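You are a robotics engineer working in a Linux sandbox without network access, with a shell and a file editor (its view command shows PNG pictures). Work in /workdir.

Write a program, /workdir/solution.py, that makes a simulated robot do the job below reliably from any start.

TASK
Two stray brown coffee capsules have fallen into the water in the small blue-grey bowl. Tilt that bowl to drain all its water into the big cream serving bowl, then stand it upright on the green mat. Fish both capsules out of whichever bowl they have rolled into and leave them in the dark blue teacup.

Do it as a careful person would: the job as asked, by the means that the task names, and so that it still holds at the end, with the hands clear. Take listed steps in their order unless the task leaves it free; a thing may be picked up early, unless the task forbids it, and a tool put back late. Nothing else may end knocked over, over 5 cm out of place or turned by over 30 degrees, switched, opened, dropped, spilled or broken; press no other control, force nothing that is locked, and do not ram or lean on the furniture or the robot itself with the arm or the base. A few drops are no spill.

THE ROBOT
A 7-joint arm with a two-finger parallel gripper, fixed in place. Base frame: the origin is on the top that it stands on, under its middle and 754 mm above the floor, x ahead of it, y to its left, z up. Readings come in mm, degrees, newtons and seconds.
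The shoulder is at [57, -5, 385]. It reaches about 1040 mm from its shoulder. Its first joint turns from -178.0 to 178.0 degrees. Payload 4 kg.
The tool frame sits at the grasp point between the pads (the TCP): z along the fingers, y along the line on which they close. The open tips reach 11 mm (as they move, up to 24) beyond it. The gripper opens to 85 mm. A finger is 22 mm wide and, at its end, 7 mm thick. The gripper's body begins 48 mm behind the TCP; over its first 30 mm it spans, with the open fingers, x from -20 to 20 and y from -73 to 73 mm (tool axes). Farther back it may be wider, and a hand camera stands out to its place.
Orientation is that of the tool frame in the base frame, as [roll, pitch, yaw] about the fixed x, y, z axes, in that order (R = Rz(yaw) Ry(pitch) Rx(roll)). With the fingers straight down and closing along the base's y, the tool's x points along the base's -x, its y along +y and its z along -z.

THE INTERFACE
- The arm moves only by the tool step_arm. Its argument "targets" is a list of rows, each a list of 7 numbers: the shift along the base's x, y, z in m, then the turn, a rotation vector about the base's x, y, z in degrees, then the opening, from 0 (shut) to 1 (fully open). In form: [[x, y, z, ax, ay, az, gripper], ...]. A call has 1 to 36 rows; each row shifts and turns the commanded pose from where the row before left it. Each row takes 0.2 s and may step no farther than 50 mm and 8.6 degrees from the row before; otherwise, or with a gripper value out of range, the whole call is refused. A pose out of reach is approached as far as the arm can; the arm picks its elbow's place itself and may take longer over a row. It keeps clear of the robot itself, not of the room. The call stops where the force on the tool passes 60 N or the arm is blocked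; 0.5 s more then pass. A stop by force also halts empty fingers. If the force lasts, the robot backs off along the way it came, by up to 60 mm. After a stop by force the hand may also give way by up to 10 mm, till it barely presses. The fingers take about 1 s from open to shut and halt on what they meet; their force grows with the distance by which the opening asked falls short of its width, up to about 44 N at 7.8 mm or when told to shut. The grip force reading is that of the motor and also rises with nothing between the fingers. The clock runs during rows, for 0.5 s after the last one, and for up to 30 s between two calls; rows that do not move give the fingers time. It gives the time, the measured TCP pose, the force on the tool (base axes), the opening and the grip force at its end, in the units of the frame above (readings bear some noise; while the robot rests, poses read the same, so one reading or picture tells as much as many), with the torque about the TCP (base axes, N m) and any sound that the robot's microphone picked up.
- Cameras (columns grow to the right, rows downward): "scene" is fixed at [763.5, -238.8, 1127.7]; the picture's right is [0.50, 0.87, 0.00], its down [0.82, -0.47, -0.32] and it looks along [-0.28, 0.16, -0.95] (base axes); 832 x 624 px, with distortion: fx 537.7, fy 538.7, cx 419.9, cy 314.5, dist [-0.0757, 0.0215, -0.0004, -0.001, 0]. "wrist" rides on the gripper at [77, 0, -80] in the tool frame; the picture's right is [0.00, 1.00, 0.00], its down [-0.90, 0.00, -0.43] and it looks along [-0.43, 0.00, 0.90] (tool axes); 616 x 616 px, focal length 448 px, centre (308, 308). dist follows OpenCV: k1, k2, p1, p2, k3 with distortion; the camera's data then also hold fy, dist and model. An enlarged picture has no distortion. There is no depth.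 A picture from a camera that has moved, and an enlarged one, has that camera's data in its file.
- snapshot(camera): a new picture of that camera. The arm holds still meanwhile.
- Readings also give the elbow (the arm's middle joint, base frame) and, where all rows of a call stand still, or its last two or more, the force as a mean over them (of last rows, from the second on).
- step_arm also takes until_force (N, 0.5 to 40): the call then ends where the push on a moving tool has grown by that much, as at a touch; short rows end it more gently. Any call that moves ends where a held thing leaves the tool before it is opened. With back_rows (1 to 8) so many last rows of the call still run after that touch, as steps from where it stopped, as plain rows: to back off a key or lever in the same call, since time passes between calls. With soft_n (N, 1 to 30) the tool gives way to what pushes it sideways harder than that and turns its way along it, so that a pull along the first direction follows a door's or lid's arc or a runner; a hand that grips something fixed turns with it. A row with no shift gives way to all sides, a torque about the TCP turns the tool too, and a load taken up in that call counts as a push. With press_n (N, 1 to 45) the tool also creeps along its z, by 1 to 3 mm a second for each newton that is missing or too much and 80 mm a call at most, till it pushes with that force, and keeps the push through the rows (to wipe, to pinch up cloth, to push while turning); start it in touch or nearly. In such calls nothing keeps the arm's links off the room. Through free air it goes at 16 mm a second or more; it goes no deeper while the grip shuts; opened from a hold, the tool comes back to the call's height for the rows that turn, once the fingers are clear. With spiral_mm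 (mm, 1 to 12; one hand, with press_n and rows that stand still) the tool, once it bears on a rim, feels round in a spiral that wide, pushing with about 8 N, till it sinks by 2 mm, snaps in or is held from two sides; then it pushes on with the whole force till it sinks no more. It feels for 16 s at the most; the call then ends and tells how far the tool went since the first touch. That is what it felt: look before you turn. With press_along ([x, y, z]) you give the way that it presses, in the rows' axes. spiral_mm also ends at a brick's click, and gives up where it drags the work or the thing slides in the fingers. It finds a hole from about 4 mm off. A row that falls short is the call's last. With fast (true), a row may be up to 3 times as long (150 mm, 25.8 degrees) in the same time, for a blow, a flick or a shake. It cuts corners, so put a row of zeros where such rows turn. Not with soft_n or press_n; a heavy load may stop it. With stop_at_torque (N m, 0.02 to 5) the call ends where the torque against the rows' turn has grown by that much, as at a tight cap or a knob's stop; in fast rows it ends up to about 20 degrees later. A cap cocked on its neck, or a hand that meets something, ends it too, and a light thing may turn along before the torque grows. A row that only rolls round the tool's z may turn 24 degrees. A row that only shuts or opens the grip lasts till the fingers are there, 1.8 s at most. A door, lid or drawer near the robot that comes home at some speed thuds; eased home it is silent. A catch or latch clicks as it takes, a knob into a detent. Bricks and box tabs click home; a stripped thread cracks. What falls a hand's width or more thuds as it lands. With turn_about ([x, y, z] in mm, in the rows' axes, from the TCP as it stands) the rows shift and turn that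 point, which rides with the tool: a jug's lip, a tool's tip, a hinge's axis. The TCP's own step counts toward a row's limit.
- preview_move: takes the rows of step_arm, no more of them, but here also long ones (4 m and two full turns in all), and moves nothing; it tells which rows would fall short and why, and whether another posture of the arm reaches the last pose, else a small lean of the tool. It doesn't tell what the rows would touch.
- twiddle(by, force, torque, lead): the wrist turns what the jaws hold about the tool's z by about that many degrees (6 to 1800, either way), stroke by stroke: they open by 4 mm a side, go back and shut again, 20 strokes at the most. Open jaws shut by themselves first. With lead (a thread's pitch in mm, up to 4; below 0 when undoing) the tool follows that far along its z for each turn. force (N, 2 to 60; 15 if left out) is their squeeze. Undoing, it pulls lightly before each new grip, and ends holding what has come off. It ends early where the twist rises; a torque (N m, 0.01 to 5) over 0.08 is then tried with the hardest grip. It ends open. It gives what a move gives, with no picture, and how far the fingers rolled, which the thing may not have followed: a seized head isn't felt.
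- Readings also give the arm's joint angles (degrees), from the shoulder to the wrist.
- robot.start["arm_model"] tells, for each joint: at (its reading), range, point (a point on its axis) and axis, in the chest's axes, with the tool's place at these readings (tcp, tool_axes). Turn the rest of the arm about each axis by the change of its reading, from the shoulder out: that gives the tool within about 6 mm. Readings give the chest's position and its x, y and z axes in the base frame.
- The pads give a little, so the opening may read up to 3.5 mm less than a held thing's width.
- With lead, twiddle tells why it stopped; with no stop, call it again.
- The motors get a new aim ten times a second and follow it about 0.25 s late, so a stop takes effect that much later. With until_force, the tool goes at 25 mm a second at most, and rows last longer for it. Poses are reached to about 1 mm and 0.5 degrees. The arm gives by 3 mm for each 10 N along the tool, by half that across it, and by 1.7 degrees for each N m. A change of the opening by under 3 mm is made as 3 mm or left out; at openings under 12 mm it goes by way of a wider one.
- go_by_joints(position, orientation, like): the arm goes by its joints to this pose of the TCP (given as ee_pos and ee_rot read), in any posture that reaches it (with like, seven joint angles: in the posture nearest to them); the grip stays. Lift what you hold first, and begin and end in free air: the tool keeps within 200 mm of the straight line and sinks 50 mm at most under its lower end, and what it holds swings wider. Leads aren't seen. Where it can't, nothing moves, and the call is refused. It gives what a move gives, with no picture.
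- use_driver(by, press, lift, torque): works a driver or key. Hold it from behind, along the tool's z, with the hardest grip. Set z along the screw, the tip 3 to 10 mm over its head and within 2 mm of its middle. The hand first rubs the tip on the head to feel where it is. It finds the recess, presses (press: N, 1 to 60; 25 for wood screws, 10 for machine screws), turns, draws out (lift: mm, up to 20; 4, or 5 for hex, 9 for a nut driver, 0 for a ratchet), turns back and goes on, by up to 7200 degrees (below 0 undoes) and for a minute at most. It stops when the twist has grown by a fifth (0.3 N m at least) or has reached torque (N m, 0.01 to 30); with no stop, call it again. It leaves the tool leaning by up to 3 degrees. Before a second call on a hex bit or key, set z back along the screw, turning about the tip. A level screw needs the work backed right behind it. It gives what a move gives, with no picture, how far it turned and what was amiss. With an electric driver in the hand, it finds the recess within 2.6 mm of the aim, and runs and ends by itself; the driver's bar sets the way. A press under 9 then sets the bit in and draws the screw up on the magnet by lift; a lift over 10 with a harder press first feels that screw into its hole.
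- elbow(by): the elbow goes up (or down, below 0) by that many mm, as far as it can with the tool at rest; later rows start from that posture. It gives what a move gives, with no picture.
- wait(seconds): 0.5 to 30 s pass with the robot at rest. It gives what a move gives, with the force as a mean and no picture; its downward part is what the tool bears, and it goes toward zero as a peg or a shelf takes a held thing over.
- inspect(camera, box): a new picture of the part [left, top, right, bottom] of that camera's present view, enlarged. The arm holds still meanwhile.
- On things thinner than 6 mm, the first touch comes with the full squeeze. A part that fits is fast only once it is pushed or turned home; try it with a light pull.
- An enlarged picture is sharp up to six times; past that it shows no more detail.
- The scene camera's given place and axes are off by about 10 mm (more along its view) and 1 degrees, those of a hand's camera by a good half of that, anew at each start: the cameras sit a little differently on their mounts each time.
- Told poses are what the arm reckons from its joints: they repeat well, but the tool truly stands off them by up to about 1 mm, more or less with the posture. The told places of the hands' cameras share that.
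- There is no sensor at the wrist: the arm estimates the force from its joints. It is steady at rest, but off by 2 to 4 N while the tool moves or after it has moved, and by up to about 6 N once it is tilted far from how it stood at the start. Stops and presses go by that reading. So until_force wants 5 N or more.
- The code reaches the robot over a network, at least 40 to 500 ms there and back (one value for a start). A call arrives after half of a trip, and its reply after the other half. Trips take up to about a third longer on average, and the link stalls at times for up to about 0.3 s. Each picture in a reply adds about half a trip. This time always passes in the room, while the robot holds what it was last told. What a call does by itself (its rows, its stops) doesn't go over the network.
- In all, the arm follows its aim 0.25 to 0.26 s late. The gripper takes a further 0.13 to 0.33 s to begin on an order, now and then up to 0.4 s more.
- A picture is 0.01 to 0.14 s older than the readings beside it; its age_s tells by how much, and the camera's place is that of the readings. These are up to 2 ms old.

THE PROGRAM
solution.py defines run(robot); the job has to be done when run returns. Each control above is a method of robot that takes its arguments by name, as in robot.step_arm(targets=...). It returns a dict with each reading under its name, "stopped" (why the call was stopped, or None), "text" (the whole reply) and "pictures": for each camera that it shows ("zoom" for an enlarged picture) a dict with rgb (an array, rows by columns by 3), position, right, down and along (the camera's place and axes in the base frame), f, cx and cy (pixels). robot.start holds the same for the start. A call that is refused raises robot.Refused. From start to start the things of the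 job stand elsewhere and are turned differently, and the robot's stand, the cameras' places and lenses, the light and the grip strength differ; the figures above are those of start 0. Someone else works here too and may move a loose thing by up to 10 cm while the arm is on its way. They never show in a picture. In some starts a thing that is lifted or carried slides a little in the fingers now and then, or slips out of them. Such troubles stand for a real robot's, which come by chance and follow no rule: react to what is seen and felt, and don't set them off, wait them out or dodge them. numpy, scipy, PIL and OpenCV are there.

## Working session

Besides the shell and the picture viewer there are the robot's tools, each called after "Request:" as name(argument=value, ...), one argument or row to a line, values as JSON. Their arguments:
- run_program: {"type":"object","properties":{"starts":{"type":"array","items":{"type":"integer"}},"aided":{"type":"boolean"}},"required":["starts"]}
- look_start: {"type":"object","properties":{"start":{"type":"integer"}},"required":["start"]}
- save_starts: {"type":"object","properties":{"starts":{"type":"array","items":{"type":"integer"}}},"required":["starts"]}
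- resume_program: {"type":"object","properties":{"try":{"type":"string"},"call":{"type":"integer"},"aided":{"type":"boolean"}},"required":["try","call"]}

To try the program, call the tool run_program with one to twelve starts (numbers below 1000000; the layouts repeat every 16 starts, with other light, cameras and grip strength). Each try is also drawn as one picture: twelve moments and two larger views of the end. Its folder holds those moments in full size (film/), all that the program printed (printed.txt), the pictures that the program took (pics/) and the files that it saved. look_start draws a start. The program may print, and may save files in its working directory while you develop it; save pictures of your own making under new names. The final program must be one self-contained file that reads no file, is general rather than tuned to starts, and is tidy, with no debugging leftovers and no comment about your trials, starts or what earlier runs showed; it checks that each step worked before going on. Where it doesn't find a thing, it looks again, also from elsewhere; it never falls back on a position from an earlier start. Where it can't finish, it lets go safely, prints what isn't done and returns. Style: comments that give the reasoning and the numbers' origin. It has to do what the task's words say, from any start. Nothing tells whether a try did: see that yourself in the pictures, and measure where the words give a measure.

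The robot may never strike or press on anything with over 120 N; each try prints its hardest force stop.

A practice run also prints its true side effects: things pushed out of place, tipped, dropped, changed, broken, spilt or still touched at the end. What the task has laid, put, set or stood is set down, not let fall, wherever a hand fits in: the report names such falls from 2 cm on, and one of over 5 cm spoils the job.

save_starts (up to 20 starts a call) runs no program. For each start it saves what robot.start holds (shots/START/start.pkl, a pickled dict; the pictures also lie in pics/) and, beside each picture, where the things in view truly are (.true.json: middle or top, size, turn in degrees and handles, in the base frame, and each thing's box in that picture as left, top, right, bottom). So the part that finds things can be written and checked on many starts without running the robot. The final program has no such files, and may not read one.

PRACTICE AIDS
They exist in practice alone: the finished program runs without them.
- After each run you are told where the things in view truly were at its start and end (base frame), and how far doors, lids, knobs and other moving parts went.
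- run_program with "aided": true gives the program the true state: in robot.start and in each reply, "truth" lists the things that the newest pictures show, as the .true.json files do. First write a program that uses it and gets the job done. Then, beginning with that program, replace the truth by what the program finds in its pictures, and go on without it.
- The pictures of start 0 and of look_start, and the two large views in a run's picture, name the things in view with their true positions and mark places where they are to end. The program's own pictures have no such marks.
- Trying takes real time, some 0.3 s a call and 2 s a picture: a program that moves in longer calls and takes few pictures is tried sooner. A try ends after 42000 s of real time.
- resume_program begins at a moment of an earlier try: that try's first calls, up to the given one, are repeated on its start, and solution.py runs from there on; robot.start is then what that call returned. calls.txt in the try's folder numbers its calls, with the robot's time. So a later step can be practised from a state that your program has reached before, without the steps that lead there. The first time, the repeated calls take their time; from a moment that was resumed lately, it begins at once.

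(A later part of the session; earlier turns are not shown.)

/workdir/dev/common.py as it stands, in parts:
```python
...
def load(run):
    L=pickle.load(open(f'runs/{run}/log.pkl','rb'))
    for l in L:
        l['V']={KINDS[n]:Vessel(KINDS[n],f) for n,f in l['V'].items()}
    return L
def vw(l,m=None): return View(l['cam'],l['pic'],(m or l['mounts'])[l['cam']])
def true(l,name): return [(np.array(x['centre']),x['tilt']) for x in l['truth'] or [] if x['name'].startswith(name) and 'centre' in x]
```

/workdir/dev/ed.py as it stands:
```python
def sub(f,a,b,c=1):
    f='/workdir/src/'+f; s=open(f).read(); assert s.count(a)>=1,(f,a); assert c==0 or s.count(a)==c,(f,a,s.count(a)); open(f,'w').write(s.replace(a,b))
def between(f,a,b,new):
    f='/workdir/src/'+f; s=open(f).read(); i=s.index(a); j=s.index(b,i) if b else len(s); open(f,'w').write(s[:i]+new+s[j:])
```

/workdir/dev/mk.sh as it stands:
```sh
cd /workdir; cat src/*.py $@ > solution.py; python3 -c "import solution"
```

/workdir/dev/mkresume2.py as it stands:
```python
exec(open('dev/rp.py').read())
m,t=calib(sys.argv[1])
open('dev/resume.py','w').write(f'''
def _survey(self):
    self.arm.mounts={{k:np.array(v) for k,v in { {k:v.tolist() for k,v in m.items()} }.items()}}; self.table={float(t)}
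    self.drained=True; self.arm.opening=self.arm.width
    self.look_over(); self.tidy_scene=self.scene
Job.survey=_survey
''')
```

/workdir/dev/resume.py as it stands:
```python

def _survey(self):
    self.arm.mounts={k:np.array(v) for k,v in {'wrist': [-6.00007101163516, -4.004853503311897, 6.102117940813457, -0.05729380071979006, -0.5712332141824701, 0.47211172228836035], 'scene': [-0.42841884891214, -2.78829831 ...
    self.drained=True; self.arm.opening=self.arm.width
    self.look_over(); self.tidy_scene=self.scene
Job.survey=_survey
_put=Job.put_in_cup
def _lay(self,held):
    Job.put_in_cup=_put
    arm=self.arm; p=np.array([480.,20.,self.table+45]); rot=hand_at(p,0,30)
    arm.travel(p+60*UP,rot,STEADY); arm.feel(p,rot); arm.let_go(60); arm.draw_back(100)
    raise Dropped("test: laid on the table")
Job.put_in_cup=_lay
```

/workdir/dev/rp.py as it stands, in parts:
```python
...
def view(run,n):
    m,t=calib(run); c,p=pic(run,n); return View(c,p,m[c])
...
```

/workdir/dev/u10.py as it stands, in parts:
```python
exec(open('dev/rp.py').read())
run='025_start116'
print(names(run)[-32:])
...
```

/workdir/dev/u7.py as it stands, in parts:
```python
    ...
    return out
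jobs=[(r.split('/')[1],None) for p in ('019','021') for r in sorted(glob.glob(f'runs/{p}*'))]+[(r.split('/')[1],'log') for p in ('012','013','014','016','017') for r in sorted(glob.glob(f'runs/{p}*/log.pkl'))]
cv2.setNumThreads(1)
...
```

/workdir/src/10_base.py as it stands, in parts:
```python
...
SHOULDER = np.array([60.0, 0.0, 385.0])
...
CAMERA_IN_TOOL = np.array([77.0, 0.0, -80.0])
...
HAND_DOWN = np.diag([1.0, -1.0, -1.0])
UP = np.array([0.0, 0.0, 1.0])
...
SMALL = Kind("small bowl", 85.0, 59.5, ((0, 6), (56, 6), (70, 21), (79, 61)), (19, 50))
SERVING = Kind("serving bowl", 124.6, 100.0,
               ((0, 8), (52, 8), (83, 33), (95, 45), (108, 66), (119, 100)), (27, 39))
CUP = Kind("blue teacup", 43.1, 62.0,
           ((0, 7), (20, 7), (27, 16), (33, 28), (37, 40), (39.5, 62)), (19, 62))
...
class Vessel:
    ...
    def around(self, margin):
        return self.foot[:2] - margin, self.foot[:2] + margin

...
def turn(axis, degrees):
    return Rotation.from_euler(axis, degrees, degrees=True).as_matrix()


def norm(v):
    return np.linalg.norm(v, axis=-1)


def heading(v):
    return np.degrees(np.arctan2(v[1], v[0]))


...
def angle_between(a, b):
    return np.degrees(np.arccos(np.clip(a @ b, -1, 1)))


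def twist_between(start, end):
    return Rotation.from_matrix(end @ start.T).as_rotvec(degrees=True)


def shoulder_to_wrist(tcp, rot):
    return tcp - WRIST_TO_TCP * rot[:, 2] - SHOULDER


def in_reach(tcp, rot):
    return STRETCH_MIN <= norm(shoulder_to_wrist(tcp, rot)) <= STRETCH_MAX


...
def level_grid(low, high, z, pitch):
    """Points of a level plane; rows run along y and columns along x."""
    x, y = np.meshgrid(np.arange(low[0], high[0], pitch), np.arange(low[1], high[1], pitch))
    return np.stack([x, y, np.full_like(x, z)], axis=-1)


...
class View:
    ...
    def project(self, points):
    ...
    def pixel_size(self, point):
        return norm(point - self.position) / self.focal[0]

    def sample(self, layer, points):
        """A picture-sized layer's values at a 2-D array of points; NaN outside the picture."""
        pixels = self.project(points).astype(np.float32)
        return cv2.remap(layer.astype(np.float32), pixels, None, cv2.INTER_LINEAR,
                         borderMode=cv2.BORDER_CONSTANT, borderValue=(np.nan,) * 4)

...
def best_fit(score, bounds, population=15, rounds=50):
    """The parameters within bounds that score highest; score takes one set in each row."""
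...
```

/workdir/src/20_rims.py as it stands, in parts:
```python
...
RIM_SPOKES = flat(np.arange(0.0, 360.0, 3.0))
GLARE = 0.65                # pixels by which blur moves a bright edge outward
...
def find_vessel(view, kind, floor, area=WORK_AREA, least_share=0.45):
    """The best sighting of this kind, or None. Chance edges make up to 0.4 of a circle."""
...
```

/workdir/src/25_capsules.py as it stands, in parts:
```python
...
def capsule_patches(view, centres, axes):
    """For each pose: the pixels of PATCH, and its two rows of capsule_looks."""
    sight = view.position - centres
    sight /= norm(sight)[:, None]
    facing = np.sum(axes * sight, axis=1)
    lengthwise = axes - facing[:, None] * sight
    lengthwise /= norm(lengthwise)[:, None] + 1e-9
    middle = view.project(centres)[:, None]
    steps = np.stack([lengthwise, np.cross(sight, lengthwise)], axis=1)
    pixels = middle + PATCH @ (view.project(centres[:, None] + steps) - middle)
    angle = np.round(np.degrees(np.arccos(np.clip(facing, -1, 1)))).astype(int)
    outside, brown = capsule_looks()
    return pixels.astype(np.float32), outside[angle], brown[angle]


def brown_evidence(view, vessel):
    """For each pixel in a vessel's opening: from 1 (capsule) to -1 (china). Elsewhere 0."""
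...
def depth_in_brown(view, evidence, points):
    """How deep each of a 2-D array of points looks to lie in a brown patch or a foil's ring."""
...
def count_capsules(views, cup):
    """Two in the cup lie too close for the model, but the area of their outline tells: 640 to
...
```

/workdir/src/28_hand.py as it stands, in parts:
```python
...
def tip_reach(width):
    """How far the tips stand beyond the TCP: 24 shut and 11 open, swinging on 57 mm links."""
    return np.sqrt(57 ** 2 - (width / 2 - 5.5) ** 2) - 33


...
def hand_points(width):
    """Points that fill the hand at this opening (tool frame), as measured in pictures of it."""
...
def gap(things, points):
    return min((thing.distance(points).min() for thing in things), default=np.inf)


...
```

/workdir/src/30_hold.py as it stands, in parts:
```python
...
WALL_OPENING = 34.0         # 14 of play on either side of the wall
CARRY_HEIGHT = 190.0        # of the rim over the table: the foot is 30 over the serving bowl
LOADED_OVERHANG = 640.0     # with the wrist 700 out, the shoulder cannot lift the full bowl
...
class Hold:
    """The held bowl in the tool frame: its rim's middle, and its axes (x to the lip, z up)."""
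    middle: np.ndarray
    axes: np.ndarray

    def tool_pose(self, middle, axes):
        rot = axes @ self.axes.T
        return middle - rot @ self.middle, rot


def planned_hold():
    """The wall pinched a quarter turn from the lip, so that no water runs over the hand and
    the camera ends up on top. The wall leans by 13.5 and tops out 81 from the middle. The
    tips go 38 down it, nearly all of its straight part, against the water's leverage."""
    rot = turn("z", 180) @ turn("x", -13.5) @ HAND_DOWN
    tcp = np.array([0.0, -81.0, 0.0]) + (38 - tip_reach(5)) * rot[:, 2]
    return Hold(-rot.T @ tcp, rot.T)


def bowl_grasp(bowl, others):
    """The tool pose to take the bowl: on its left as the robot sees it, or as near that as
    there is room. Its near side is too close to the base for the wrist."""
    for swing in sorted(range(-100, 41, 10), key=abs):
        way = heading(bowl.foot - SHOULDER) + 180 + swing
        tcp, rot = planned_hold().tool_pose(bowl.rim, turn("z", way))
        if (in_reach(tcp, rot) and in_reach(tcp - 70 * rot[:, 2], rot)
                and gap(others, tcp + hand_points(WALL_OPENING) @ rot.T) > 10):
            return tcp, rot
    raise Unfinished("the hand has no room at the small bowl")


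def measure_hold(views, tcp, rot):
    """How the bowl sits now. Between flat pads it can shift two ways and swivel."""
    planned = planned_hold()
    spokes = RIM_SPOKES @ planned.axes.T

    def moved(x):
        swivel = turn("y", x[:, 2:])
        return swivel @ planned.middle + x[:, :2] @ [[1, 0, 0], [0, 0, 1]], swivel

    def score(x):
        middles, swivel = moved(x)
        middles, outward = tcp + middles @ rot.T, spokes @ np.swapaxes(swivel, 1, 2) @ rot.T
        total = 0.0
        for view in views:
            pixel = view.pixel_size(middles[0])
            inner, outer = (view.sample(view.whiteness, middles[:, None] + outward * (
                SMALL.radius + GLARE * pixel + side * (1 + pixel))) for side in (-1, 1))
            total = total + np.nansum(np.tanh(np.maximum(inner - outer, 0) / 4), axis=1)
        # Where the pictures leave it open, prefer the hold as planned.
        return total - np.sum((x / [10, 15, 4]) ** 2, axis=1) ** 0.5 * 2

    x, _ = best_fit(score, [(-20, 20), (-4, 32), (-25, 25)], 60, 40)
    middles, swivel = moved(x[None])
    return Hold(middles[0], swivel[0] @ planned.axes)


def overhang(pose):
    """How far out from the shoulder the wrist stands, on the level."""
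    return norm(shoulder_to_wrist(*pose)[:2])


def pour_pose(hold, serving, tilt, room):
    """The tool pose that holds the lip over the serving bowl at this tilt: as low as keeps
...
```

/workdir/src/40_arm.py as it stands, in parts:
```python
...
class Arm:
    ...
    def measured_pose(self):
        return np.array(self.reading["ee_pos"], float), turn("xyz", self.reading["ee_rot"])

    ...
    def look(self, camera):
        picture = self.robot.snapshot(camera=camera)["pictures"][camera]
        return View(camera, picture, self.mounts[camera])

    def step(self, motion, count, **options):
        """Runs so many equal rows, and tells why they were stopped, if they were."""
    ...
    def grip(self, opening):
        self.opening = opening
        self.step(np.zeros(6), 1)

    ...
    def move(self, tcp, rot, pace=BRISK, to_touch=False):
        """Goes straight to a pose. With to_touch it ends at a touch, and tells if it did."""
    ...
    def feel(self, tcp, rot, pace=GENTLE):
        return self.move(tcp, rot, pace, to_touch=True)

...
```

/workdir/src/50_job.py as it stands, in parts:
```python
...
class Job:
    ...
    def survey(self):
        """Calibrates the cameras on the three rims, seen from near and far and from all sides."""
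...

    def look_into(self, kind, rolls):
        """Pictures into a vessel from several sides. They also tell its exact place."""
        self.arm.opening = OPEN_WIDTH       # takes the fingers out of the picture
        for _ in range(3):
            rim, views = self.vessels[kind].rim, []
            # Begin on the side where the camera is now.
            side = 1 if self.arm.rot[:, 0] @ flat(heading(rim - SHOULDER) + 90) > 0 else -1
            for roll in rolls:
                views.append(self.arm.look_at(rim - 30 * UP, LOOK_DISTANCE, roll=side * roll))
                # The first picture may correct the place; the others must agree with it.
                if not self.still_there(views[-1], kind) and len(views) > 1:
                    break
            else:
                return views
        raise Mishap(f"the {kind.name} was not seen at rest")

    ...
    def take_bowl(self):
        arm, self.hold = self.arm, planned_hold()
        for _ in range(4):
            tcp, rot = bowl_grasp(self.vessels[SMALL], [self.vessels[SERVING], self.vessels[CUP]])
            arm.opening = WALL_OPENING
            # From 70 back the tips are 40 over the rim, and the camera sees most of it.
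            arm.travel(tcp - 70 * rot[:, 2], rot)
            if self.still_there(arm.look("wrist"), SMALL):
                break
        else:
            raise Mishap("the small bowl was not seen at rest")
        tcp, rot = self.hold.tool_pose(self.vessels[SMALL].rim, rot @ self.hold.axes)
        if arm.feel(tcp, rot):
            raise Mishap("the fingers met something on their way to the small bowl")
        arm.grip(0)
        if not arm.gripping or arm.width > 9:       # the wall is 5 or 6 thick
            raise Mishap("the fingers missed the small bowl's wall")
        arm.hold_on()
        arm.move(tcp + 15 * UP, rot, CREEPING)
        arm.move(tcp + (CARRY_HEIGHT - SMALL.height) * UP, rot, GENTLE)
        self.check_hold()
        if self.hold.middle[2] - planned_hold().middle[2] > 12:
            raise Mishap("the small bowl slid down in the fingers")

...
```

View /workdir/dev/a.png

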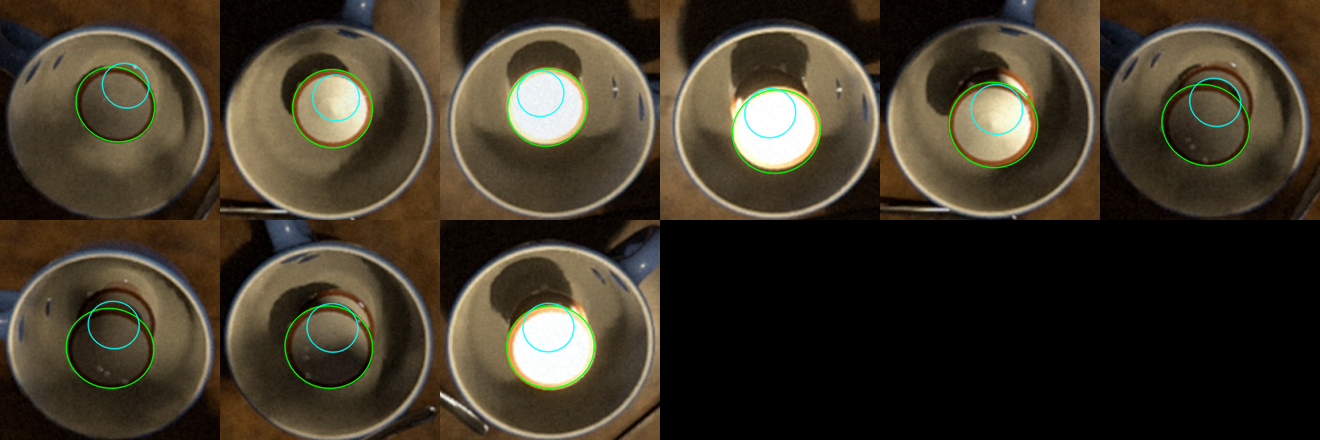

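```bash
cd /workdir && cat > dev/u11.py <<'EOF'
exec(open('dev/rp.py').read())
from multiprocessing import Pool
def areas(vs,cup):
    grid = level_grid(*cup.around(60), cup.foot[2] + 28, 1.0)
    return [int(np.sum(depth_in_brown(v, brown_evidence(v, cup), grid) > 0.5)) for v in vs]
def one(run):
    L=load(run); out=[]; i=0
    while i<len(L)-2:
        if all(l['name'].startswith('look_into') for l in L[i:i+3]):
            l=L[i+2]; vs=[vw(x) for x in L[i:i+3]]
            ves=min(l['V'].values(),key=lambda v:norm(vs[1].project(v.rim)-300))
            if ves.kind is CUP:
                n=max(len([t for t in true(x,'coffee') if norm(t[0][:2]-ves.foot[:2])<ves.kind.radius]) for x in L[i:i+3])
                out.append((n,int(np.median(areas(vs,ves)))))
            i+=3
        else: i+=1
    return out
runs=[r.split('/')[1] for p in ('011','012','013','014','016','017','018','024') for r in sorted(glob.glob(f'runs/{p}*/log.pkl'))]
cv2.setNumThreads(1)
R=sum(Pool(2).map(one,runs,1),[])
for n in (0,1,2):
    a=sorted(a for k,a in R if k==n); print(n,len(a),a[:5],a[-5:])
# slides: a free fit of the rim, with tilt
def tool(v):
    ax=np.column_stack([v.picture[k] for k in ('right','down','along')]); C=np.array([[0,1,0],[-.9037,0,-.428],[-.428,0,.9037]]).T
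    rot=ax@C.T; return v.picture['position']-rot@CAMERA_IN_TOOL,rot
for run,ids in (('025_start116',(48,49)),('025_start116',(66,67)),('025_start117',(46,47)),('025_start117',(66,67))):
    vs=[view(run,n) for n in ids]; tcp,rot=tool(vs[1]); P=planned_hold(); sp=RIM_SPOKES@P.axes.T; tip=np.array([0,0,tip_reach(5)])
    def score(x):
        Rr=turn('xy',x[:,3:]); mid=Rr@(P.middle-tip+[0,0,0])+tip+np.einsum('nij,nj->ni',Rr,x[:,:3])
        mid,out=tcp+mid@rot.T,sp@np.swapaxes(Rr,1,2)@rot.T; t=0
        for v in vs:
            px=v.pixel_size(mid[0]); a,b=(v.sample(v.whiteness,mid[:,None]+out*(85+GLARE*px+s*(1+px))) for s in (-1,1))
            t=t+np.nansum(np.tanh(np.maximum(a-b,0)/4),axis=1)
        return t
    print(run,ids,*best_fit(score,[(-8,8),(-5,5),(-4,36),(-25,25),(-10,10)],80,120))
EOF
python3 dev/u11.py; grep -h "take_bowl" runs/016_start9/log.txt runs/013_start10/log.txt | sed 's/ q\[[^]]*\]//' | cut -c1-200 | head -24
```

```text
0 2 [0, 0] [0, 0]
1 23 [647, 654, 654, 657, 663] [738, 791, 847, 913, 1230]
2 19 [1477, 1550, 1552, 1588, 1607] [1947, 2017, 2024, 2192, 2273]
025_start116 (48, 49) [-0.9 -0.5 12.1  3.1 -0.9] 116.10430145263672
025_start116 (66, 67) [ 1.5  0.1 -1.8  1.9 -0.8] 107.07931518554688
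025_start117 (46, 47) [ 0.3 -5.  13.6 20.8 -3.8] 140.80068969726562
025_start117 (66, 67) [-0.6 -2.   0.3  3.1  0.8] 120.37886047363281
29 take_bowl<move_bowl cpu1.7 step 13 t61 [474.3 108.5 181.6] [167   0   2] F[-0.2  2.   0.6] ask34 w34.0 f0.1  
30 take_bowl<move_bowl cpu0.0 step 2 t62 [474.3 108.3 111.7] [166   0   2] F[-1.2  1.4  0.3] ask34 w34.0 f0.1  
31 take_bowl<move_bowl cpu0.0 PIC#10 wrist washing[477,15,26]/0 serving[747,25,46]/0 coffee [497,14,33]/66 teacup[838,238,27]/0 coffee [457,14,33]/64
32 take_bowl<move_bowl cpu0.1 step 6 t66 [474.7  92.3  44. ] [167   0   2] F[-0.8  1.5 -0.2] ask34 w34.0 f0.0  
33 take_bowl<move_bowl cpu0.0 step 1 t68 [473.9  91.8  44.1] [167   0   2] F[-3.1  2.5  0.4] ask0 w4.0 f37.1  
34 take_bowl<move_bowl cpu0.0 step 6 t70 [475.3  91.8  58.7] [166   0   2] F[-0.5  1.1 -7.7] ask0 w4.0 f36.8  
35 carry<take_bowl cpu0.0 step 10 t73 [475.   91.7 175. ] [167   0   2] F[-1.7  1.   0. ] ask0 w0.0 f16.4 stopped in row 10: the held thing left the tool; the commanded pose is now the measured one 
36 carry<take_bowl cpu0.0 step 2 t74 [475.1  91.6 174.9] [166   0   2] F[-1.6  1.   0.3] ask0 w0.0 f31.8  
39 take_bowl<move_bowl cpu0.0 step 1 t78 [474.5 109.1 180. ] [166   0   2] F[-2.   1.2  0.2] ask34 w34.0 f0.0  
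40 take_bowl<move_bowl cpu0.0 step 2 t80 [474.  108.8 110.4] [166   0   2] F[-1.1  0.8 -0.1] ask34 w34.0 f0.1  
41 take_bowl<move_bowl cpu0.0 PIC#11 wrist washing[473,98,26]/0 serving[747,25,46]/0 coffee [442,78,18]/77 teacup[838,238,27]/0 coffee [-594,9,-739]/78
42 take_bowl<move_bowl cpu0.1 step 2 t82 [473.4 110.  179.5] [166   0   2] F[-0.6  2.  -0.2] ask34 w34.0 f0.0  
43 take_bowl<move_bowl cpu0.0 step 3 t84 [451.  191.  179.4] [166   0  13] F[-1.6  1.   1.3] ask34 w34.0 f0.1  
44 take_bowl<move_bowl cpu0.0 step 2 t86 [452.2 190.6 110.8] [167   0  13] F[-0.5  1.5 -0.9] ask34 w34.0 f0.0  
45 take_bowl<move_bowl cpu0.0 PIC#12 wrist washing[473,98,26]/0 serving[747,25,46]/0 coffee [442,78,18]/77 teacup[838,238,27]/0 coffee [-594,9,-739]/78 teacup[547,345,27]/0
46 take_bowl<move_bowl cpu0.1 step 6 t90 [455.  174.8  42.8] [167   0  13] F[-0.8  3.1 -0.4] ask34 w34.0 f0.1  
47 take_bowl<move_bowl cpu0.0 step 1 t92 [454.9 174.5  43. ] [166   0  13] F[0.2 1.9 0.3] ask0 w4.0 f36.8  
48 take_bowl<move_bowl cpu0.0 step 6 t94 [455.3 175.   57.6] [167   0  13] F[-1.5  1.3 -6.4] ask0 w4.0 f36.6  
49 carry<take_bowl cpu0.0 step 10 t97 [454.7 174.7 172.6] [167   0  13] F[-0.5  1.1 -4.6] ask0 w4.0 f36.9  
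50 check_hold<take_bowl cpu0.0 PIC#13 scene washing[469,98,154]/1 serving[747,25,46]/0 coffee [438,81,146]/73 teacup[838,238,27]/0 teacup[547,345,27]/0
51 check_hold<take_bowl cpu0.0 PIC#14 wrist washing[469,98,154]/1 serving[747,25,46]/0 coffee [435,82,145]/76 teacup[838,238,27]/0 teacup[547,345,27]/0
29 take_bowl<move_bowl cpu1.8 step 13 t55 [460.3 136.7 179.6] [166   0   6] F[1.  0.2 0.9] ask34 w34.4 f0.1  
30 take_bowl<move_bowl cpu0.0 step 2 t56 [460.3 135.9 110.6] [166   0   6] F[ 0.6 -0.3  1.1] ask34 w34.4 f0.0  
31 take_bowl<move_bowl cpu0.0 PIC#10 wrist washing[471,44,28]/0 serving[781,51,47]/0 coffee [491,46,32]/64 teacup[792,295,28]/0 coffee [451,42,32]/64
```

```bash
cd /workdir && python3 - <<'EOF'
exec(open('dev/ed.py').read())
between('25_capsules.py','def count_capsules','def lies_there','''def count_capsules(views, cup):
    """Two in the cup lie too close for the model, but the area of their outline tells: 640 to
    1230 square mm for one, as it lies or stands, and 1470 or more for two."""
    grid = level_grid(*cup.around(60), cup.foot[2] + 28, 1.0)
    # Glare on a foil may blot out its ring in one picture, hence the median.
    area = np.median([np.sum(depth_in_brown(view, brown_evidence(view, cup), grid) > 0.5)
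                      for view in views])
    return int(np.searchsorted([300, 1350], area))


''')
EOF
python3 dev/mkresume2.py 025_start117; cat > dev/probe_hold.py <<'EOF'

def hold_for(depth,extra):
    base = turn("z", 180) @ turn("x", -13.5) @ HAND_DOWN
    rot = turn("z", 180) @ turn("x", -13.5-extra) @ HAND_DOWN
    inward=base[:,1]*np.sign(base[1,1])
    knee=np.array([0.0,-81.0,0.0])+41*base[:,2]+inward*(79-depth)*np.sin(np.radians(extra))/2
    tcp=knee+(depth-41-tip_reach(5))*rot[:,2]
    return Hold(-rot.T @ tcp, rot.T)
def run(robot):
    np.set_printoptions(precision=1,suppress=True)
    job=Job(robot); job.look_over=lambda:None; job.survey(); arm=job.arm
    def tell(tag,pic=True):
        t=[(x['centre'],x['tilt']) for x in robot.snapshot(camera="wrist")['truth'] if x['name'][:4]=='wash'] if pic else ''
        print(tag, arm.measured_pose()[0], 'w',arm.width,'f',arm.reading["finger_force"],np.array(arm.reading['contact_force']),np.array(arm.reading['wrist_torque'])*10,t,(arm.reading.get("stopped") or '')[:40])
    for depth,extra in HOLDS:
        bowl=find_vessel(arm.look("wrist"),SMALL,job.table).vessel
        tcp,rot=hold_for(depth,extra).tool_pose(bowl.rim,turn("z",heading(bowl.foot-SHOULDER)+180))
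        arm.opening=26; arm.move(tcp-70*rot[:,2],rot)
        print('==',depth,extra,bowl.foot,tcp)
        arm.feel(tcp,rot); tell('in',False); arm.grip(0); tell('grip')
        arm.step(np.array([0,0,.0025,0,0,0]),8); tell('up')
        arm.step(np.array([0,0,-.0025,0,0,0]),8); arm.grip(26); arm.move(tcp-70*rot[:,2],rot)
HOLDS=[(38,0),(44,2.6),(47,5.3),(50,8),(47,0),(28,0),(24,0),(20,0)]
EOF
sh dev/mk.sh dev/resume.py dev/probe_hold.py
```

```text
(no output)
```

Request:
resume_program(
  try="025_start117",
  call=31,
  aided=true,
)

```text
start 117: the program ran to its end; ended at 174 s after 80 calls; force stops 0; side effects: none; picture: runs/026_start117/film.png
truly, at the start (base frame, mm): washing-up bowl middle [469.0, -7.0, 23.0], turned 0.0 degrees; serving bowl middle [739.0, 3.0, 43.0], turned 0.0 degrees; table mat top [333.0, 242.0, -1.0], turned 0.0 degrees; coffee capsule middle [489.0, -8.0, 27.0], turned -23.0 degrees; teacup middle [801.0, 209.0, 24.0], turned 92.0 degrees; coffee capsule middle [449.0, -8.0, 27.0], turned -18.0 degrees; wine glass middle [243.0, 412.0, 72.0], turned 0.0 degrees; clip jar clasp middle [378.0, 420.0, 56.0], turned to 0.0 degrees (shut 0.0, open 140.0); wine glass middle [253.0, 507.0, 72.0], turned 0.0 degrees; clip jar lid middle [378.0, 468.0, 58.0], turned to -0.0 degrees (shut 0.0, open 215.0); clip jar middle [378.0, 468.0, 22.0], turned 90.0 degrees; water jug middle [548.0, 478.0, 98.0], turned -10.0 degrees; table mat middle [333.0, 242.0, -4.0], turned 0.0 degrees; candle snuffer middle [165.0, 293.0, 14.0], turned 88.0 degrees; teacup middle [538.0, 323.0, 24.0], turned -30.0 degrees
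truly, at the end (base frame, mm): washing-up bowl middle [468.0, -13.0, 23.0], turned -2.0 degrees; serving bowl middle [739.0, 3.0, 43.0], turned 0.0 degrees; coffee capsule middle [492.0, -3.0, 28.0], turned -20.0 degrees; teacup middle [801.0, 209.0, 24.0], turned 92.0 degrees; coffee capsule middle [445.0, 1.0, 28.0], turned -17.0 degrees; blueberry middle [526.0, 167.0, 3.0], turned 160.0 degrees; redcurrant middle [514.0, 188.0, 2.0], turned 120.0 degrees; redcurrant middle [550.0, 167.0, 2.0], turned -160.0 degrees; blueberry middle [538.0, 188.0, 3.0], turned -120.0 degrees; berry dish middle [538.0, 188.0, 3.0], turned 0.0 degrees; blueberry middle [526.0, 209.0, 3.0], turned 80.0 degrees; blueberry middle [562.0, 188.0, 3.0], turned 0.0 degrees; redcurrant middle [550.0, 209.0, 2.0], turned 40.0 degrees; table mat middle [333.0, 242.0, -4.0], turned 0.0 degrees; teaspoon middle [638.0, 213.0, 0.0], turned 90.0 degrees; teacup middle [538.0, 323.0, 24.0], turned -30.0 degrees
truly, parts that move: clip jar clasp turns from 0 (shut) to 140 (open) degrees: 0 at the start, 0 to 0 on the way, 0 at the end; clip jar lid turns from 0 (shut) to 215 (open) degrees: -0 at the start, -0 to -0 on the way, -0 at the end
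] [469.4  70.1  37.5]
in [469.2  69.8  37.5] w 25.6 f 0.0 [ 1.9 -0.3  0.4] [ 0.6  1.8 -0.7]  
grip [470.2  70.2  37.7] w 4.1 f 19.8 [ 2.8 -0.2 -0.5] [-0.6 -1.   1.4] [([469.0, -8.0, 23.0], 0)] 
up [469.9  69.5  58. ] w 4.1 f 19.9 [ 0.3  0.3 -9.7] [ 2.6  0.5 -1.8] [([468.0, -9.0, 42.0], 1)] 
== 44 2.6 [466.8  -8.   -8.3] [468.3  68.4  31.6]
in [468.1  68.5  32. ] w 26.0 f 0.1 [0.7 0.5 0.9] [-1.8  3.3 -2.5]  
grip [468.2  68.6  31.9] w 6.0 f 22.6 [0.8 0.4 0.7] [-2.4  3.2 -3.6] [([468.0, -8.0, 23.0], 0)] 
up [468.3  69.   51.8] w 6.0 f 22.6 [ 0.5 -0.6 -9. ] [ 3.6  2.9 -2. ] [([468.0, -8.0, 40.0], 2)] 
== 47 5.3 [466.6  -8.6  -8.3] [468.2  67.2  28.6]
in [467.8  67.1  29.2] w 26.0 f 0.1 [0.  0.4 0.5] [-0.3  2.8  0.7]  
grip [467.7  67.3  28.8] w 7.1 f 22.9 [0.4 2.2 0.2] [-0.9  2.6 -0.7] [([468.0, -9.0, 23.0], 0)] 
up [468.6  66.8  48.6] w 7.1 f 23.3 [-0.5  0.2 -9.1] [ 3.4  1.6 -1.1] [([469.0, -9.0, 40.0], 3)] 
== 50 8 [467.8  -9.1  -8.3] [469.5  65.8  25.7]
in [469.3  65.6  25.2] w 26.0 f 0.1 [0.8 0.7 0.8] [-2.3  4.8  0.6]  
grip [469.4  66.1  25.3] w 8.4 f 23.3 [0.8 1.9 0.3] [-4.9  4.9  1.2] [([469.0, -9.0, 23.0], 0)] 
up [469.5  65.1  45.9] w 6.4 f 22.8 [ 0.7  0.7 -8.6] [2.2 3.2 0.1] [([468.0, -12.0, 41.0], 2)] 
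== 47 0 [466.2 -12.4  -8.3] [468.5  63.2  28.7]
in [468.5  62.1  29. ] w 26.5 f 0.1 [0.9 0.2 0.8] [-1.1  2.1 -0.4]  
grip [468.6  62.   29.2] w 8.4 f 22.8 [ 1.1 -0.2  0.8] [-3.   0.6 -1.6] [([468.0, -12.0, 23.0], 0)] 
up [468.3  63.1  47.1] w 7.1 f 23.5 [ 1.7  1.3 -8.3] [ 0.1  2.2 -1.5] [([467.0, -12.0, 30.0], 8)] 
== 28 0 [466.5 -11.5  -8.3] [468.8  68.5  47.2]
in [468.5  68.   47.5] w 26.5 f 0.1 [0.  1.1 0.1] [-0.8  1.9  0. ]  
grip [468.2  68.4  47.3] w 4.1 f 19.9 [ 0.6  2.6 -0.4] [-0.6 -0.3  2.1] [([468.0, -12.0, 23.0], 0)] 
up [468.1  68.5  67.7] w 4.1 f 20.1 [ 0.3 -0.2 -9.3] [ 3.6  1.4 -2.8] [([468.0, -12.0, 42.0], 2)] 
== 24 0 [467.4 -11.8  -8.3] [469.7  69.2  51.1]
in [469.6  68.8  51.9] w 26.0 f 0.0 [-0.2  0.6  0.3] [-0.8  0.3  0.3]  
grip [469.5  69.2  51.8] w 4.1 f 19.8 [-0.3  2.  -0.6] [-2.5 -2.7  0.1] [([468.0, -12.0, 23.0], 0)] 
up [469.4  69.6  72. ] w 5.2 f 21.3 [-1.5  0.5 -9.6] [ 4.7 -0.8 -0.4] [([468.0, -10.0, 37.0], 5)] 
== 20 0 [466.9 -11.9  -8.3] [469.3  70.   55. ]
in [468.5  70.1  56. ] w 26.0 f 0.0 [-0.2  0.9  0.9] [-1.1  1.4 -0.2]  
grip [468.4  70.5  55.9] w 4.1 f 20.1 [0.5 2.3 2.2] [-0.8  6.1 -0.8] [([468.0, -12.0, 23.0], 0)] 
up [468.4  70.   76. ] w 6.4 f 22.1 [ 0.3  1.2 -8.1] [ 1.8  1.1 -1.2] [([468.0, -9.0, 31.0], 9)]
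```

```bash
cd /workdir && python3 - <<'EOF'
exec(open('dev/ed.py').read())
between('30_hold.py','def planned_hold','def bowl_grasp','''def planned_hold():
    """The wall pinched a quarter turn from the lip, so that no water runs over the hand and
    the camera ends up on top. With under 26 of wall between the pads, the full bowl pries a
    weak grip open. So the tips go as deep as they can hold, 5 past the bend at the wall's
    foot, which leaves 20 to spare. Across that bend the pads lean by 20."""
    rot = turn("z", 180) @ turn("x", -20) @ HAND_DOWN
    tcp = np.array([0.0, -68.0, -44.0]) - rot @ PINCH
    return Hold(-rot.T @ tcp, rot.T)


''')
sub('30_hold.py','''CARRY_HEIGHT =''','''PINCH = tip_reach(7) * UP   # between the tips when they are shut on the wall (tool frame)
CARRY_HEIGHT =''')
between('30_hold.py','def measure_hold','def overhang','''def measure_hold(views, tcp, rot):
    """How the bowl sits now, and how far it has slid toward the tips. Between flat pads it
    can shift two ways, sag and swivel."""
    planned = planned_hold()
    spokes = RIM_SPOKES @ planned.axes.T

    def moved(x):
        turns = turn("xy", x[:, 2:])
        shifted = planned.middle + x[:, :2] @ [[1, 0, 0], [0, 0, 1]]
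        return PINCH + np.einsum("nij,nj->ni", turns, shifted - PINCH), turns

    def score(x):
        middles, turns = moved(x)
        middles, outward = tcp + middles @ rot.T, spokes @ np.swapaxes(turns, 1, 2) @ rot.T
        total = 0.0
        for view in views:
            pixel = view.pixel_size(middles[0])
            inner, outer = (view.sample(view.whiteness, middles[:, None] + outward * (
                SMALL.radius + GLARE * pixel + side * (1 + pixel))) for side in (-1, 1))
            total = total + np.nansum(np.tanh(np.maximum(inner - outer, 0) / 4), axis=1)
        # Where the pictures leave it open, prefer the hold as planned.
        return total - 2 * norm(x / [10, 15, 2, 4])

    x, _ = best_fit(score, [(-20, 20), (-4, 36), (-8, 22), (-25, 25)], 70, 60)
    middles, turns = moved(x[None])
    return Hold(middles[0], turns[0] @ planned.axes), x[1]


''')
EOF
cat > dev/u12.py <<'EOF'
# hold fits against the truth, on logs made with the old hold
exec(open('dev/rp.py').read())
from multiprocessing import Pool
if sys.argv[1]=='old':
  def planned_hold():
    rot = turn("z", 180) @ turn("x", -13.5) @ HAND_DOWN
    tcp = np.array([0.0, -81.0, 0.0]) + (38 - tip_reach(5)) * rot[:, 2]
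    return Hold(-rot.T @ tcp, rot.T)
def one(run):
    L=load(run); out=[]
    for a,b in zip(L,L[1:]):
        if a['name'].startswith('check_hold') and a['cam']=='scene':
            t0=time.process_time(); h,s=measure_hold([vw(a),vw(b)],b['p'],b['R']); dt=time.process_time()-t0
            tr=true(b,'washing'); up=b['R']@h.axes[:,2]; c=b['p']+b['R']@h.middle-29.5*up
            if tr: out.append((norm(c-tr[0][0]),abs(angle_between(up,UP)-tr[0][1]),f"{run} {a['name'][11:]} err {c-tr[0][0]} tilt {angle_between(up,UP):.1f}/{tr[0][1]} slide {s:.1f} sag {twist_between(planned_hold().axes,h.axes)} w{b['w']} {dt:.1f}s",s))
    return out
runs=[r.split('/')[1] for p in sys.argv[2:] for r in sorted(glob.glob(f'runs/{p}*/log.pkl'))]
cv2.setNumThreads(1)
R=sum(Pool(2).map(one,runs,1),[])
print(len(R),'pos',np.percentile([r[0] for r in R],[50,90,100]),'tilt',np.percentile([r[1] for r in R],[50,90,100]),'slide',np.percentile([r[3] for r in R],[0,10,50,90,100]))
for r in (sorted(R,key=lambda r:-r[0]-r[1])[:8] if sys.argv[1]=='old' else R): print(r[2])
EOF
time python3 dev/u12.py old 013 014 016 017
```

```text
86 pos [1.8 3.8 9.9] tilt [0.5 1.8 4. ] slide [-4.  -0.3  2.6 12.5 26.1]
016_start1 drain err [ 3.4 -1.1 -9.2] tilt 1.0/5 slide 15.6 sag [-0.   0.6  0. ] w3.9 0.6s
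013_start10 take_bowl err [-0.4 -1.7 -8.8] tilt 10.7/10 slide 25.3 sag [10.4 -2.9  0.3] w6.8 0.6s
014_start12 stand_bowl err [-1.5  0.2 -6.2] tilt 3.3/2 slide 3.6 sag [ 2.4 -0.2  0. ] w4.0 0.7s
013_start2 drain err [-0.4 -3.2 -1.6] tilt 4.5/1 slide -1.3 sag [ 4.1 -2.9  0.1] w3.8 0.7s
017_start3 drain err [ 4.   0.9 -4.1] tilt 2.2/1 slide 5.8 sag [ 1.1  1.9 -0. ] w4.0 0.5s
016_start1 stand_bowl err [-0.8 -2.6 -3. ] tilt 1.4/4 slide 14.2 sag [ 0.7 -0.4  0. ] w3.9 0.6s
016_start9 stand_bowl err [-2.3  2.4 -5.7] tilt 0.9/1 slide 9.7 sag [ 0.7 -8.4  0.1] w4.0 0.6s
016_start6 stand_bowl err [-1.9  1.9 -5.6] tilt 1.2/1 slide 4.4 sag [ 0.1  0.3 -0. ] w4.0 0.5s
real	0m25.700s
user	0m45.418s
sys	0m1.302s
```

```bash
cd /workdir && python3 - <<'EOF'
exec(open('dev/ed.py').read())
sub('30_hold.py','''    axes: np.ndarray

    def tool_pose''','''    axes: np.ndarray
    slide: float = 0.0      # toward the tips, since it was taken

    def tool_pose''')
sub('30_hold.py','''    """How the bowl sits now, and how far it has slid toward the tips. Between flat pads it
    can shift two ways, sag and swivel."""''','''    """How the bowl sits now. Between flat pads it can shift two ways, sag and swivel."""''')
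sub('30_hold.py','''    return Hold(middles[0], turns[0] @ planned.axes), x[1]''','''    return Hold(middles[0], turns[0] @ planned.axes, x[1])''')
sub('50_job.py','''        if not arm.gripping or arm.width > 9:       # the wall is 5 or 6 thick''','''        if not arm.gripping or arm.width > 11:      # across its bend the wall reads 6 to 9''')
sub('50_job.py','''        if self.hold.middle[2] - planned_hold().middle[2] > 12:
''','''        if self.hold.slide > 10:        # half of what the hold has to spare
''')
s=open('dev/u12.py').read().replace("h,s=measure_hold([vw(a),vw(b)],b['p'],b['R']);","h=measure_hold([vw(a),vw(b)],b['p'],b['R']); s=h.slide;"); open('dev/u12.py','w').write(s)
EOF
cat > dev/u13.py <<'EOF'
exec(open('dev/rp.py').read())
for s in range(16):
    T=json.load(open(glob.glob(f'shots/{s}/pics/*scene.true.json')[0])); T=T['things'] if isinstance(T,dict) else T
    g=lambda n:[np.array(x.get('centre') or x.get('top'),float) for x in T if x['name']==n]
    try: sm=g('washing-up bowl')[0]; sv=g('serving bowl')[0]
    except IndexError: print(s,'hidden'); continue
    t=sm[2]-30; small=Vessel(SMALL,np.array([*sm[:2],t])); serving=Vessel(SERVING,np.array([*sv[:2],t]))
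    tcp,rot=bowl_grasp(small,[serving]); low=(tcp+hand_points(WALL_OPENING)@rot.T)[:,2].min()-t
    P=[pour_pose(planned_hold(),serving,k,24) for k in (0,10,20,30,45,60,75,92)]
    print(s,sv[:2],'low %.1f'%low,'overhang',[round(overhang(p)) for p in P][::2],'stretch',round(min(norm(shoulder_to_wrist(*p)) for p in P)),round(max(norm(shoulder_to_wrist(*p)) for p in P)),'hand gap',round(min(gap([serving],p[0]+hand_points(7)@p[1].T) for p in P)))
EOF
python3 dev/u13.py; sh dev/mk.sh dev/hook.py; awk 'length>100' src/*.py
```

```text
Traceback (most recent call last):
  File "/workdir/dev/u13.py", line 8, in <module>
    tcp,rot=bowl_grasp(small,[serving]); low=(tcp+hand_points(WALL_OPENING)@rot.T)[:,2].min()-t
            ~~~~~~~~~~^^^^^^^^^^^^^^^^^
  File "<string>", line 731, in bowl_grasp
Unfinished: the hand has no room at the small bowl
```

```bash
cd /workdir && python3 - <<'EOF'
exec(open('dev/ed.py').read())
sub('30_hold.py','''        if (in_reach(tcp, rot) and in_reach(tcp - 70 * rot[:, 2], rot)
                and gap(others, tcp + hand_points(WALL_OPENING) @ rot.T) > 10):
''','''        # The outer tip comes within 8 of the table; other vessels may be about as near.
        if (in_reach(tcp, rot) and in_reach(tcp - 70 * rot[:, 2], rot)
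                and gap(others, tcp + hand_points(WALL_OPENING) @ rot.T) > 7):
''')
EOF
python3 dev/u13.py; sh dev/mk.sh dev/hook.py; awk 'length>100' src/*.py
```

```text
0 [ 853. -130.] low 8.4 overhang [640, 618, 568, 541] stretch 556 643 hand gap 29
1 [ 713. -116.] low 8.4 overhang [546, 490, 440, 420] stretch 434 549 hand gap 25
2 [912. -68.] low 8.4 overhang [640, 629, 575, 544] stretch 559 643 hand gap 47
3 [718. -32.] low 8.4 overhang [542, 485, 436, 416] stretch 429 546 hand gap 25
4 [876.  72.] low 8.4 overhang [635, 622, 570, 542] stretch 557 639 hand gap 32
5 [739.   4.] low 8.4 overhang [561, 505, 456, 435] stretch 449 565 hand gap 25
6 [719.  50.] low 8.4 overhang [544, 487, 438, 418] stretch 431 548 hand gap 25
7 [ 791. -121.] low 8.4 overhang [622, 567, 517, 493] stretch 507 625 hand gap 25
8 [690.  39.] low 8.4 overhang [515, 458, 408, 390] stretch 403 519 hand gap 25
9 [747.  25.] low 8.4 overhang [570, 514, 464, 443] stretch 456 573 hand gap 25
10 [781.  51.] low 8.4 overhang [604, 549, 499, 476] stretch 490 608 hand gap 25
11 [690. -16.] low 8.4 overhang [514, 457, 407, 389] stretch 402 518 hand gap 25
12 [735.  -8.] low 8.4 overhang [558, 501, 452, 431] stretch 445 561 hand gap 25
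13 [717.  -7.] low 8.4 overhang [540, 483, 434, 414] stretch 427 544 hand gap 25
14 [728. -17.] low 8.4 overhang [551, 494, 445, 425] stretch 438 555 hand gap 25
15 [686. -15.] low 8.4 overhang [510, 453, 403, 386] stretch 398 514 hand gap 25
```

Request:
run_program(
  starts=[117,114,8,9,10],
  aided=true,
)

```text
start 117: the program ran to its end; ended at 254 s after 140 calls; force stops 0; side effects: none; picture: runs/027_start117/film.png
truly, at the start (base frame, mm): washing-up bowl middle [469.0, -7.0, 23.0], turned 0.0 degrees; serving bowl middle [739.0, 3.0, 43.0], turned 0.0 degrees; table mat top [333.0, 242.0, -1.0], turned 0.0 degrees; coffee capsule middle [489.0, -8.0, 27.0], turned -23.0 degrees; teacup middle [801.0, 209.0, 24.0], turned 92.0 degrees; coffee capsule middle [449.0, -8.0, 27.0], turned -18.0 degrees; wine glass middle [243.0, 412.0, 72.0], turned 0.0 degrees; clip jar clasp middle [378.0, 420.0, 56.0], turned to 0.0 degrees (shut 0.0, open 140.0); wine glass middle [253.0, 507.0, 72.0], turned 0.0 degrees; clip jar lid middle [378.0, 468.0, 58.0], turned to -0.0 degrees (shut 0.0, open 215.0); clip jar middle [378.0, 468.0, 22.0], turned 90.0 degrees; water jug middle [548.0, 478.0, 98.0], turned -10.0 degrees; table mat middle [333.0, 242.0, -4.0], turned 0.0 degrees; candle snuffer middle [165.0, 293.0, 14.0], turned 88.0 degrees; teacup middle [538.0, 323.0, 24.0], turned -30.0 degrees
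truly, at the end (base frame, mm): washing-up bowl middle [331.0, 238.0, 29.0], turned -87.0 degrees; serving bowl middle [739.0, 3.0, 43.0], turned 0.0 degrees; table mat top [333.0, 242.0, -1.0], turned 0.0 degrees; coffee capsule middle [805.0, 199.0, 15.0], turned 136.0 degrees; teacup middle [801.0, 209.0, 24.0], turned 92.0 degrees; coffee capsule middle [784.0, 195.0, 36.0], turned 1.0 degrees
truly, parts that move: clip jar clasp turns from 0 (shut) to 140 (open) degrees: 0 at the start, 0 to 0 on the way, 0 at the end; clip jar lid turns from 0 (shut) to 215 (open) degrees: -0 at the start, -0 to -0 on the way, -0 at the end

start 114: the program ran to its end; ended at 313 s after 149 calls; force stops 0; side effects: none; picture: runs/027_start114/film.png
truly, at the start (base frame, mm): washing-up bowl middle [462.0, -27.0, 23.0], turned -3.0 degrees; serving bowl middle [912.0, -68.0, 42.0], turned -107.0 degrees; table mat top [342.0, 230.0, -2.0], turned -3.0 degrees; coffee capsule middle [481.0, -29.0, 28.0], turned -27.0 degrees; teacup middle [784.0, 174.0, 23.0], turned -71.0 degrees; coffee capsule middle [441.0, -26.0, 28.0], turned -18.0 degrees
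truly, at the end (base frame, mm): washing-up bowl middle [344.0, 230.0, 29.0], turned -91.0 degrees; serving bowl middle [912.0, -68.0, 42.0], turned -107.0 degrees; table mat top [342.0, 230.0, -2.0], turned -3.0 degrees; coffee capsule middle [780.0, 186.0, 40.0], turned 38.0 degrees; teacup middle [784.0, 174.0, 23.0], turned -71.0 degrees
truly, parts that move: clip jar clasp turns from 0 (shut) to 140 (open) degrees: 0 at the start, 0 to 0 on the way, 0 at the end; clip jar lid turns from 0 (shut) to 215 (open) degrees: -0 at the start, -0 to -0 on the way, -0 at the end

start 8: the program ran to its end; ended at 252 s after 142 calls; force stops 0; side effects: spilled 108 ml or g; something was spilt; picture: runs/027_start8/film.png
truly, at the start (base frame, mm): washing-up bowl middle [437.0, 33.0, 25.0], turned 4.0 degrees; serving bowl middle [690.0, 39.0, 45.0], turned -171.0 degrees; table mat top [284.0, 272.0, 1.0], turned 4.0 degrees; coffee capsule middle [456.0, 34.0, 32.0], turned 24.0 degrees; teacup middle [756.0, 263.0, 26.0], turned 162.0 degrees; coffee capsule middle [417.0, 31.0, 32.0], turned 0.0 degrees
truly, at the end (base frame, mm): washing-up bowl middle [283.0, 272.0, 31.0], turned -78.0 degrees; serving bowl middle [690.0, 39.0, 45.0], turned -171.0 degrees; table mat top [284.0, 272.0, 1.0], turned 4.0 degrees; coffee capsule middle [763.0, 260.0, 43.0], turned -69.0 degrees; teacup middle [758.0, 264.0, 26.0], turned 163.0 degrees
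truly, parts that move: clip jar clasp turns from 0 (shut) to 140 (open) degrees: 0 at the start, 0 to 0 on the way, 0 at the end; clip jar lid turns from 0 (shut) to 215 (open) degrees: -0 at the start, -0 to -0 on the way, -0 at the end

start 9: the program ran to its end; ended at 296 s after 143 calls; force stops 0; side effects: none; picture: runs/027_start9/film.png
truly, at the start (base frame, mm): washing-up bowl middle [477.0, 15.0, 26.0], turned 0.0 degrees; serving bowl middle [747.0, 25.0, 46.0], turned 0.0 degrees; table mat top [342.0, 264.0, 2.0], turned 0.0 degrees; coffee capsule middle [497.0, 14.0, 33.0], turned -22.0 degrees; teacup middle [838.0, 238.0, 27.0], turned -153.0 degrees; coffee capsule middle [457.0, 14.0, 33.0], turned 8.0 degrees; clip jar clasp middle [387.0, 442.0, 59.0], turned to 0.0 degrees (shut 0.0, open 140.0); water jug middle [557.0, 500.0, 101.0], turned -10.0 degrees; clip jar lid middle [387.0, 491.0, 61.0], turned to -0.0 degrees (shut 0.0, open 215.0); wine glass middle [252.0, 434.0, 75.0], turned 0.0 degrees; teacup middle [547.0, 345.0, 27.0], turned -30.0 degrees; blueberry middle [535.0, 230.0, 6.0], turned 80.0 degrees; table mat middle [342.0, 264.0, -1.0], turned 0.0 degrees; wine glass middle [262.0, 529.0, 75.0], turned 0.0 degrees; clip jar middle [387.0, 490.0, 25.0], turned 90.0 degrees; redcurrant middle [523.0, 210.0, 5.0], turned 120.0 degrees
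truly, at the end (base frame, mm): washing-up bowl middle [343.0, 256.0, 32.0], turned -84.0 degrees; serving bowl middle [747.0, 25.0, 46.0], turned 0.0 degrees; table mat top [342.0, 264.0, 2.0], turned 0.0 degrees; coffee capsule middle [848.0, 263.0, 35.0], turned 63.0 degrees; teacup middle [838.0, 238.0, 27.0], turned -153.0 degrees; coffee capsule middle [850.0, 239.0, 18.0], turned 116.0 degrees
truly, parts that move: clip jar clasp turns from 0 (shut) to 140 (open) degrees: 0 at the start, 0 to 0 on the way, 0 at the end; clip jar lid turns from 0 (shut) to 215 (open) degrees: -0 at the start, -0 to -0 on the way, -0 at the end

start 10: the program ran to its end; ended at 274 s after 148 calls; force stops 0; side effects: none; picture: runs/027_start10/film.png
truly, at the start (base frame, mm): washing-up bowl middle [471.0, 44.0, 28.0], turned 5.0 degrees; serving bowl middle [781.0, 51.0, 47.0], turned 93.0 degrees; table mat top [315.0, 281.0, 3.0], turned 5.0 degrees; coffee capsule middle [491.0, 46.0, 32.0], turned -18.0 degrees; teacup middle [792.0, 295.0, 28.0], turned -169.0 degrees; coffee capsule middle [451.0, 42.0, 32.0], turned -12.0 degrees
truly, at the end (base frame, mm): washing-up bowl middle [315.0, 284.0, 34.0], turned -84.0 degrees; serving bowl middle [781.0, 51.0, 47.0], turned 93.0 degrees; table mat top [315.0, 281.0, 3.0], turned 5.0 degrees; coffee capsule middle [816.0, 286.0, 43.0], turned 88.0 degrees; teacup middle [792.0, 295.0, 28.0], turned -168.0 degrees; coffee capsule middle [806.0, 300.0, 20.0], turned 73.0 degrees
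truly, parts that move: clip jar clasp turns from 0 (shut) to 140 (open) degrees: 0 at the start, 0 to 0 on the way, 0 at the end; clip jar lid turns from 0 (shut) to 215 (open) degrees: -0 at the start, -0 to -0 on the way, -0 at the end
```

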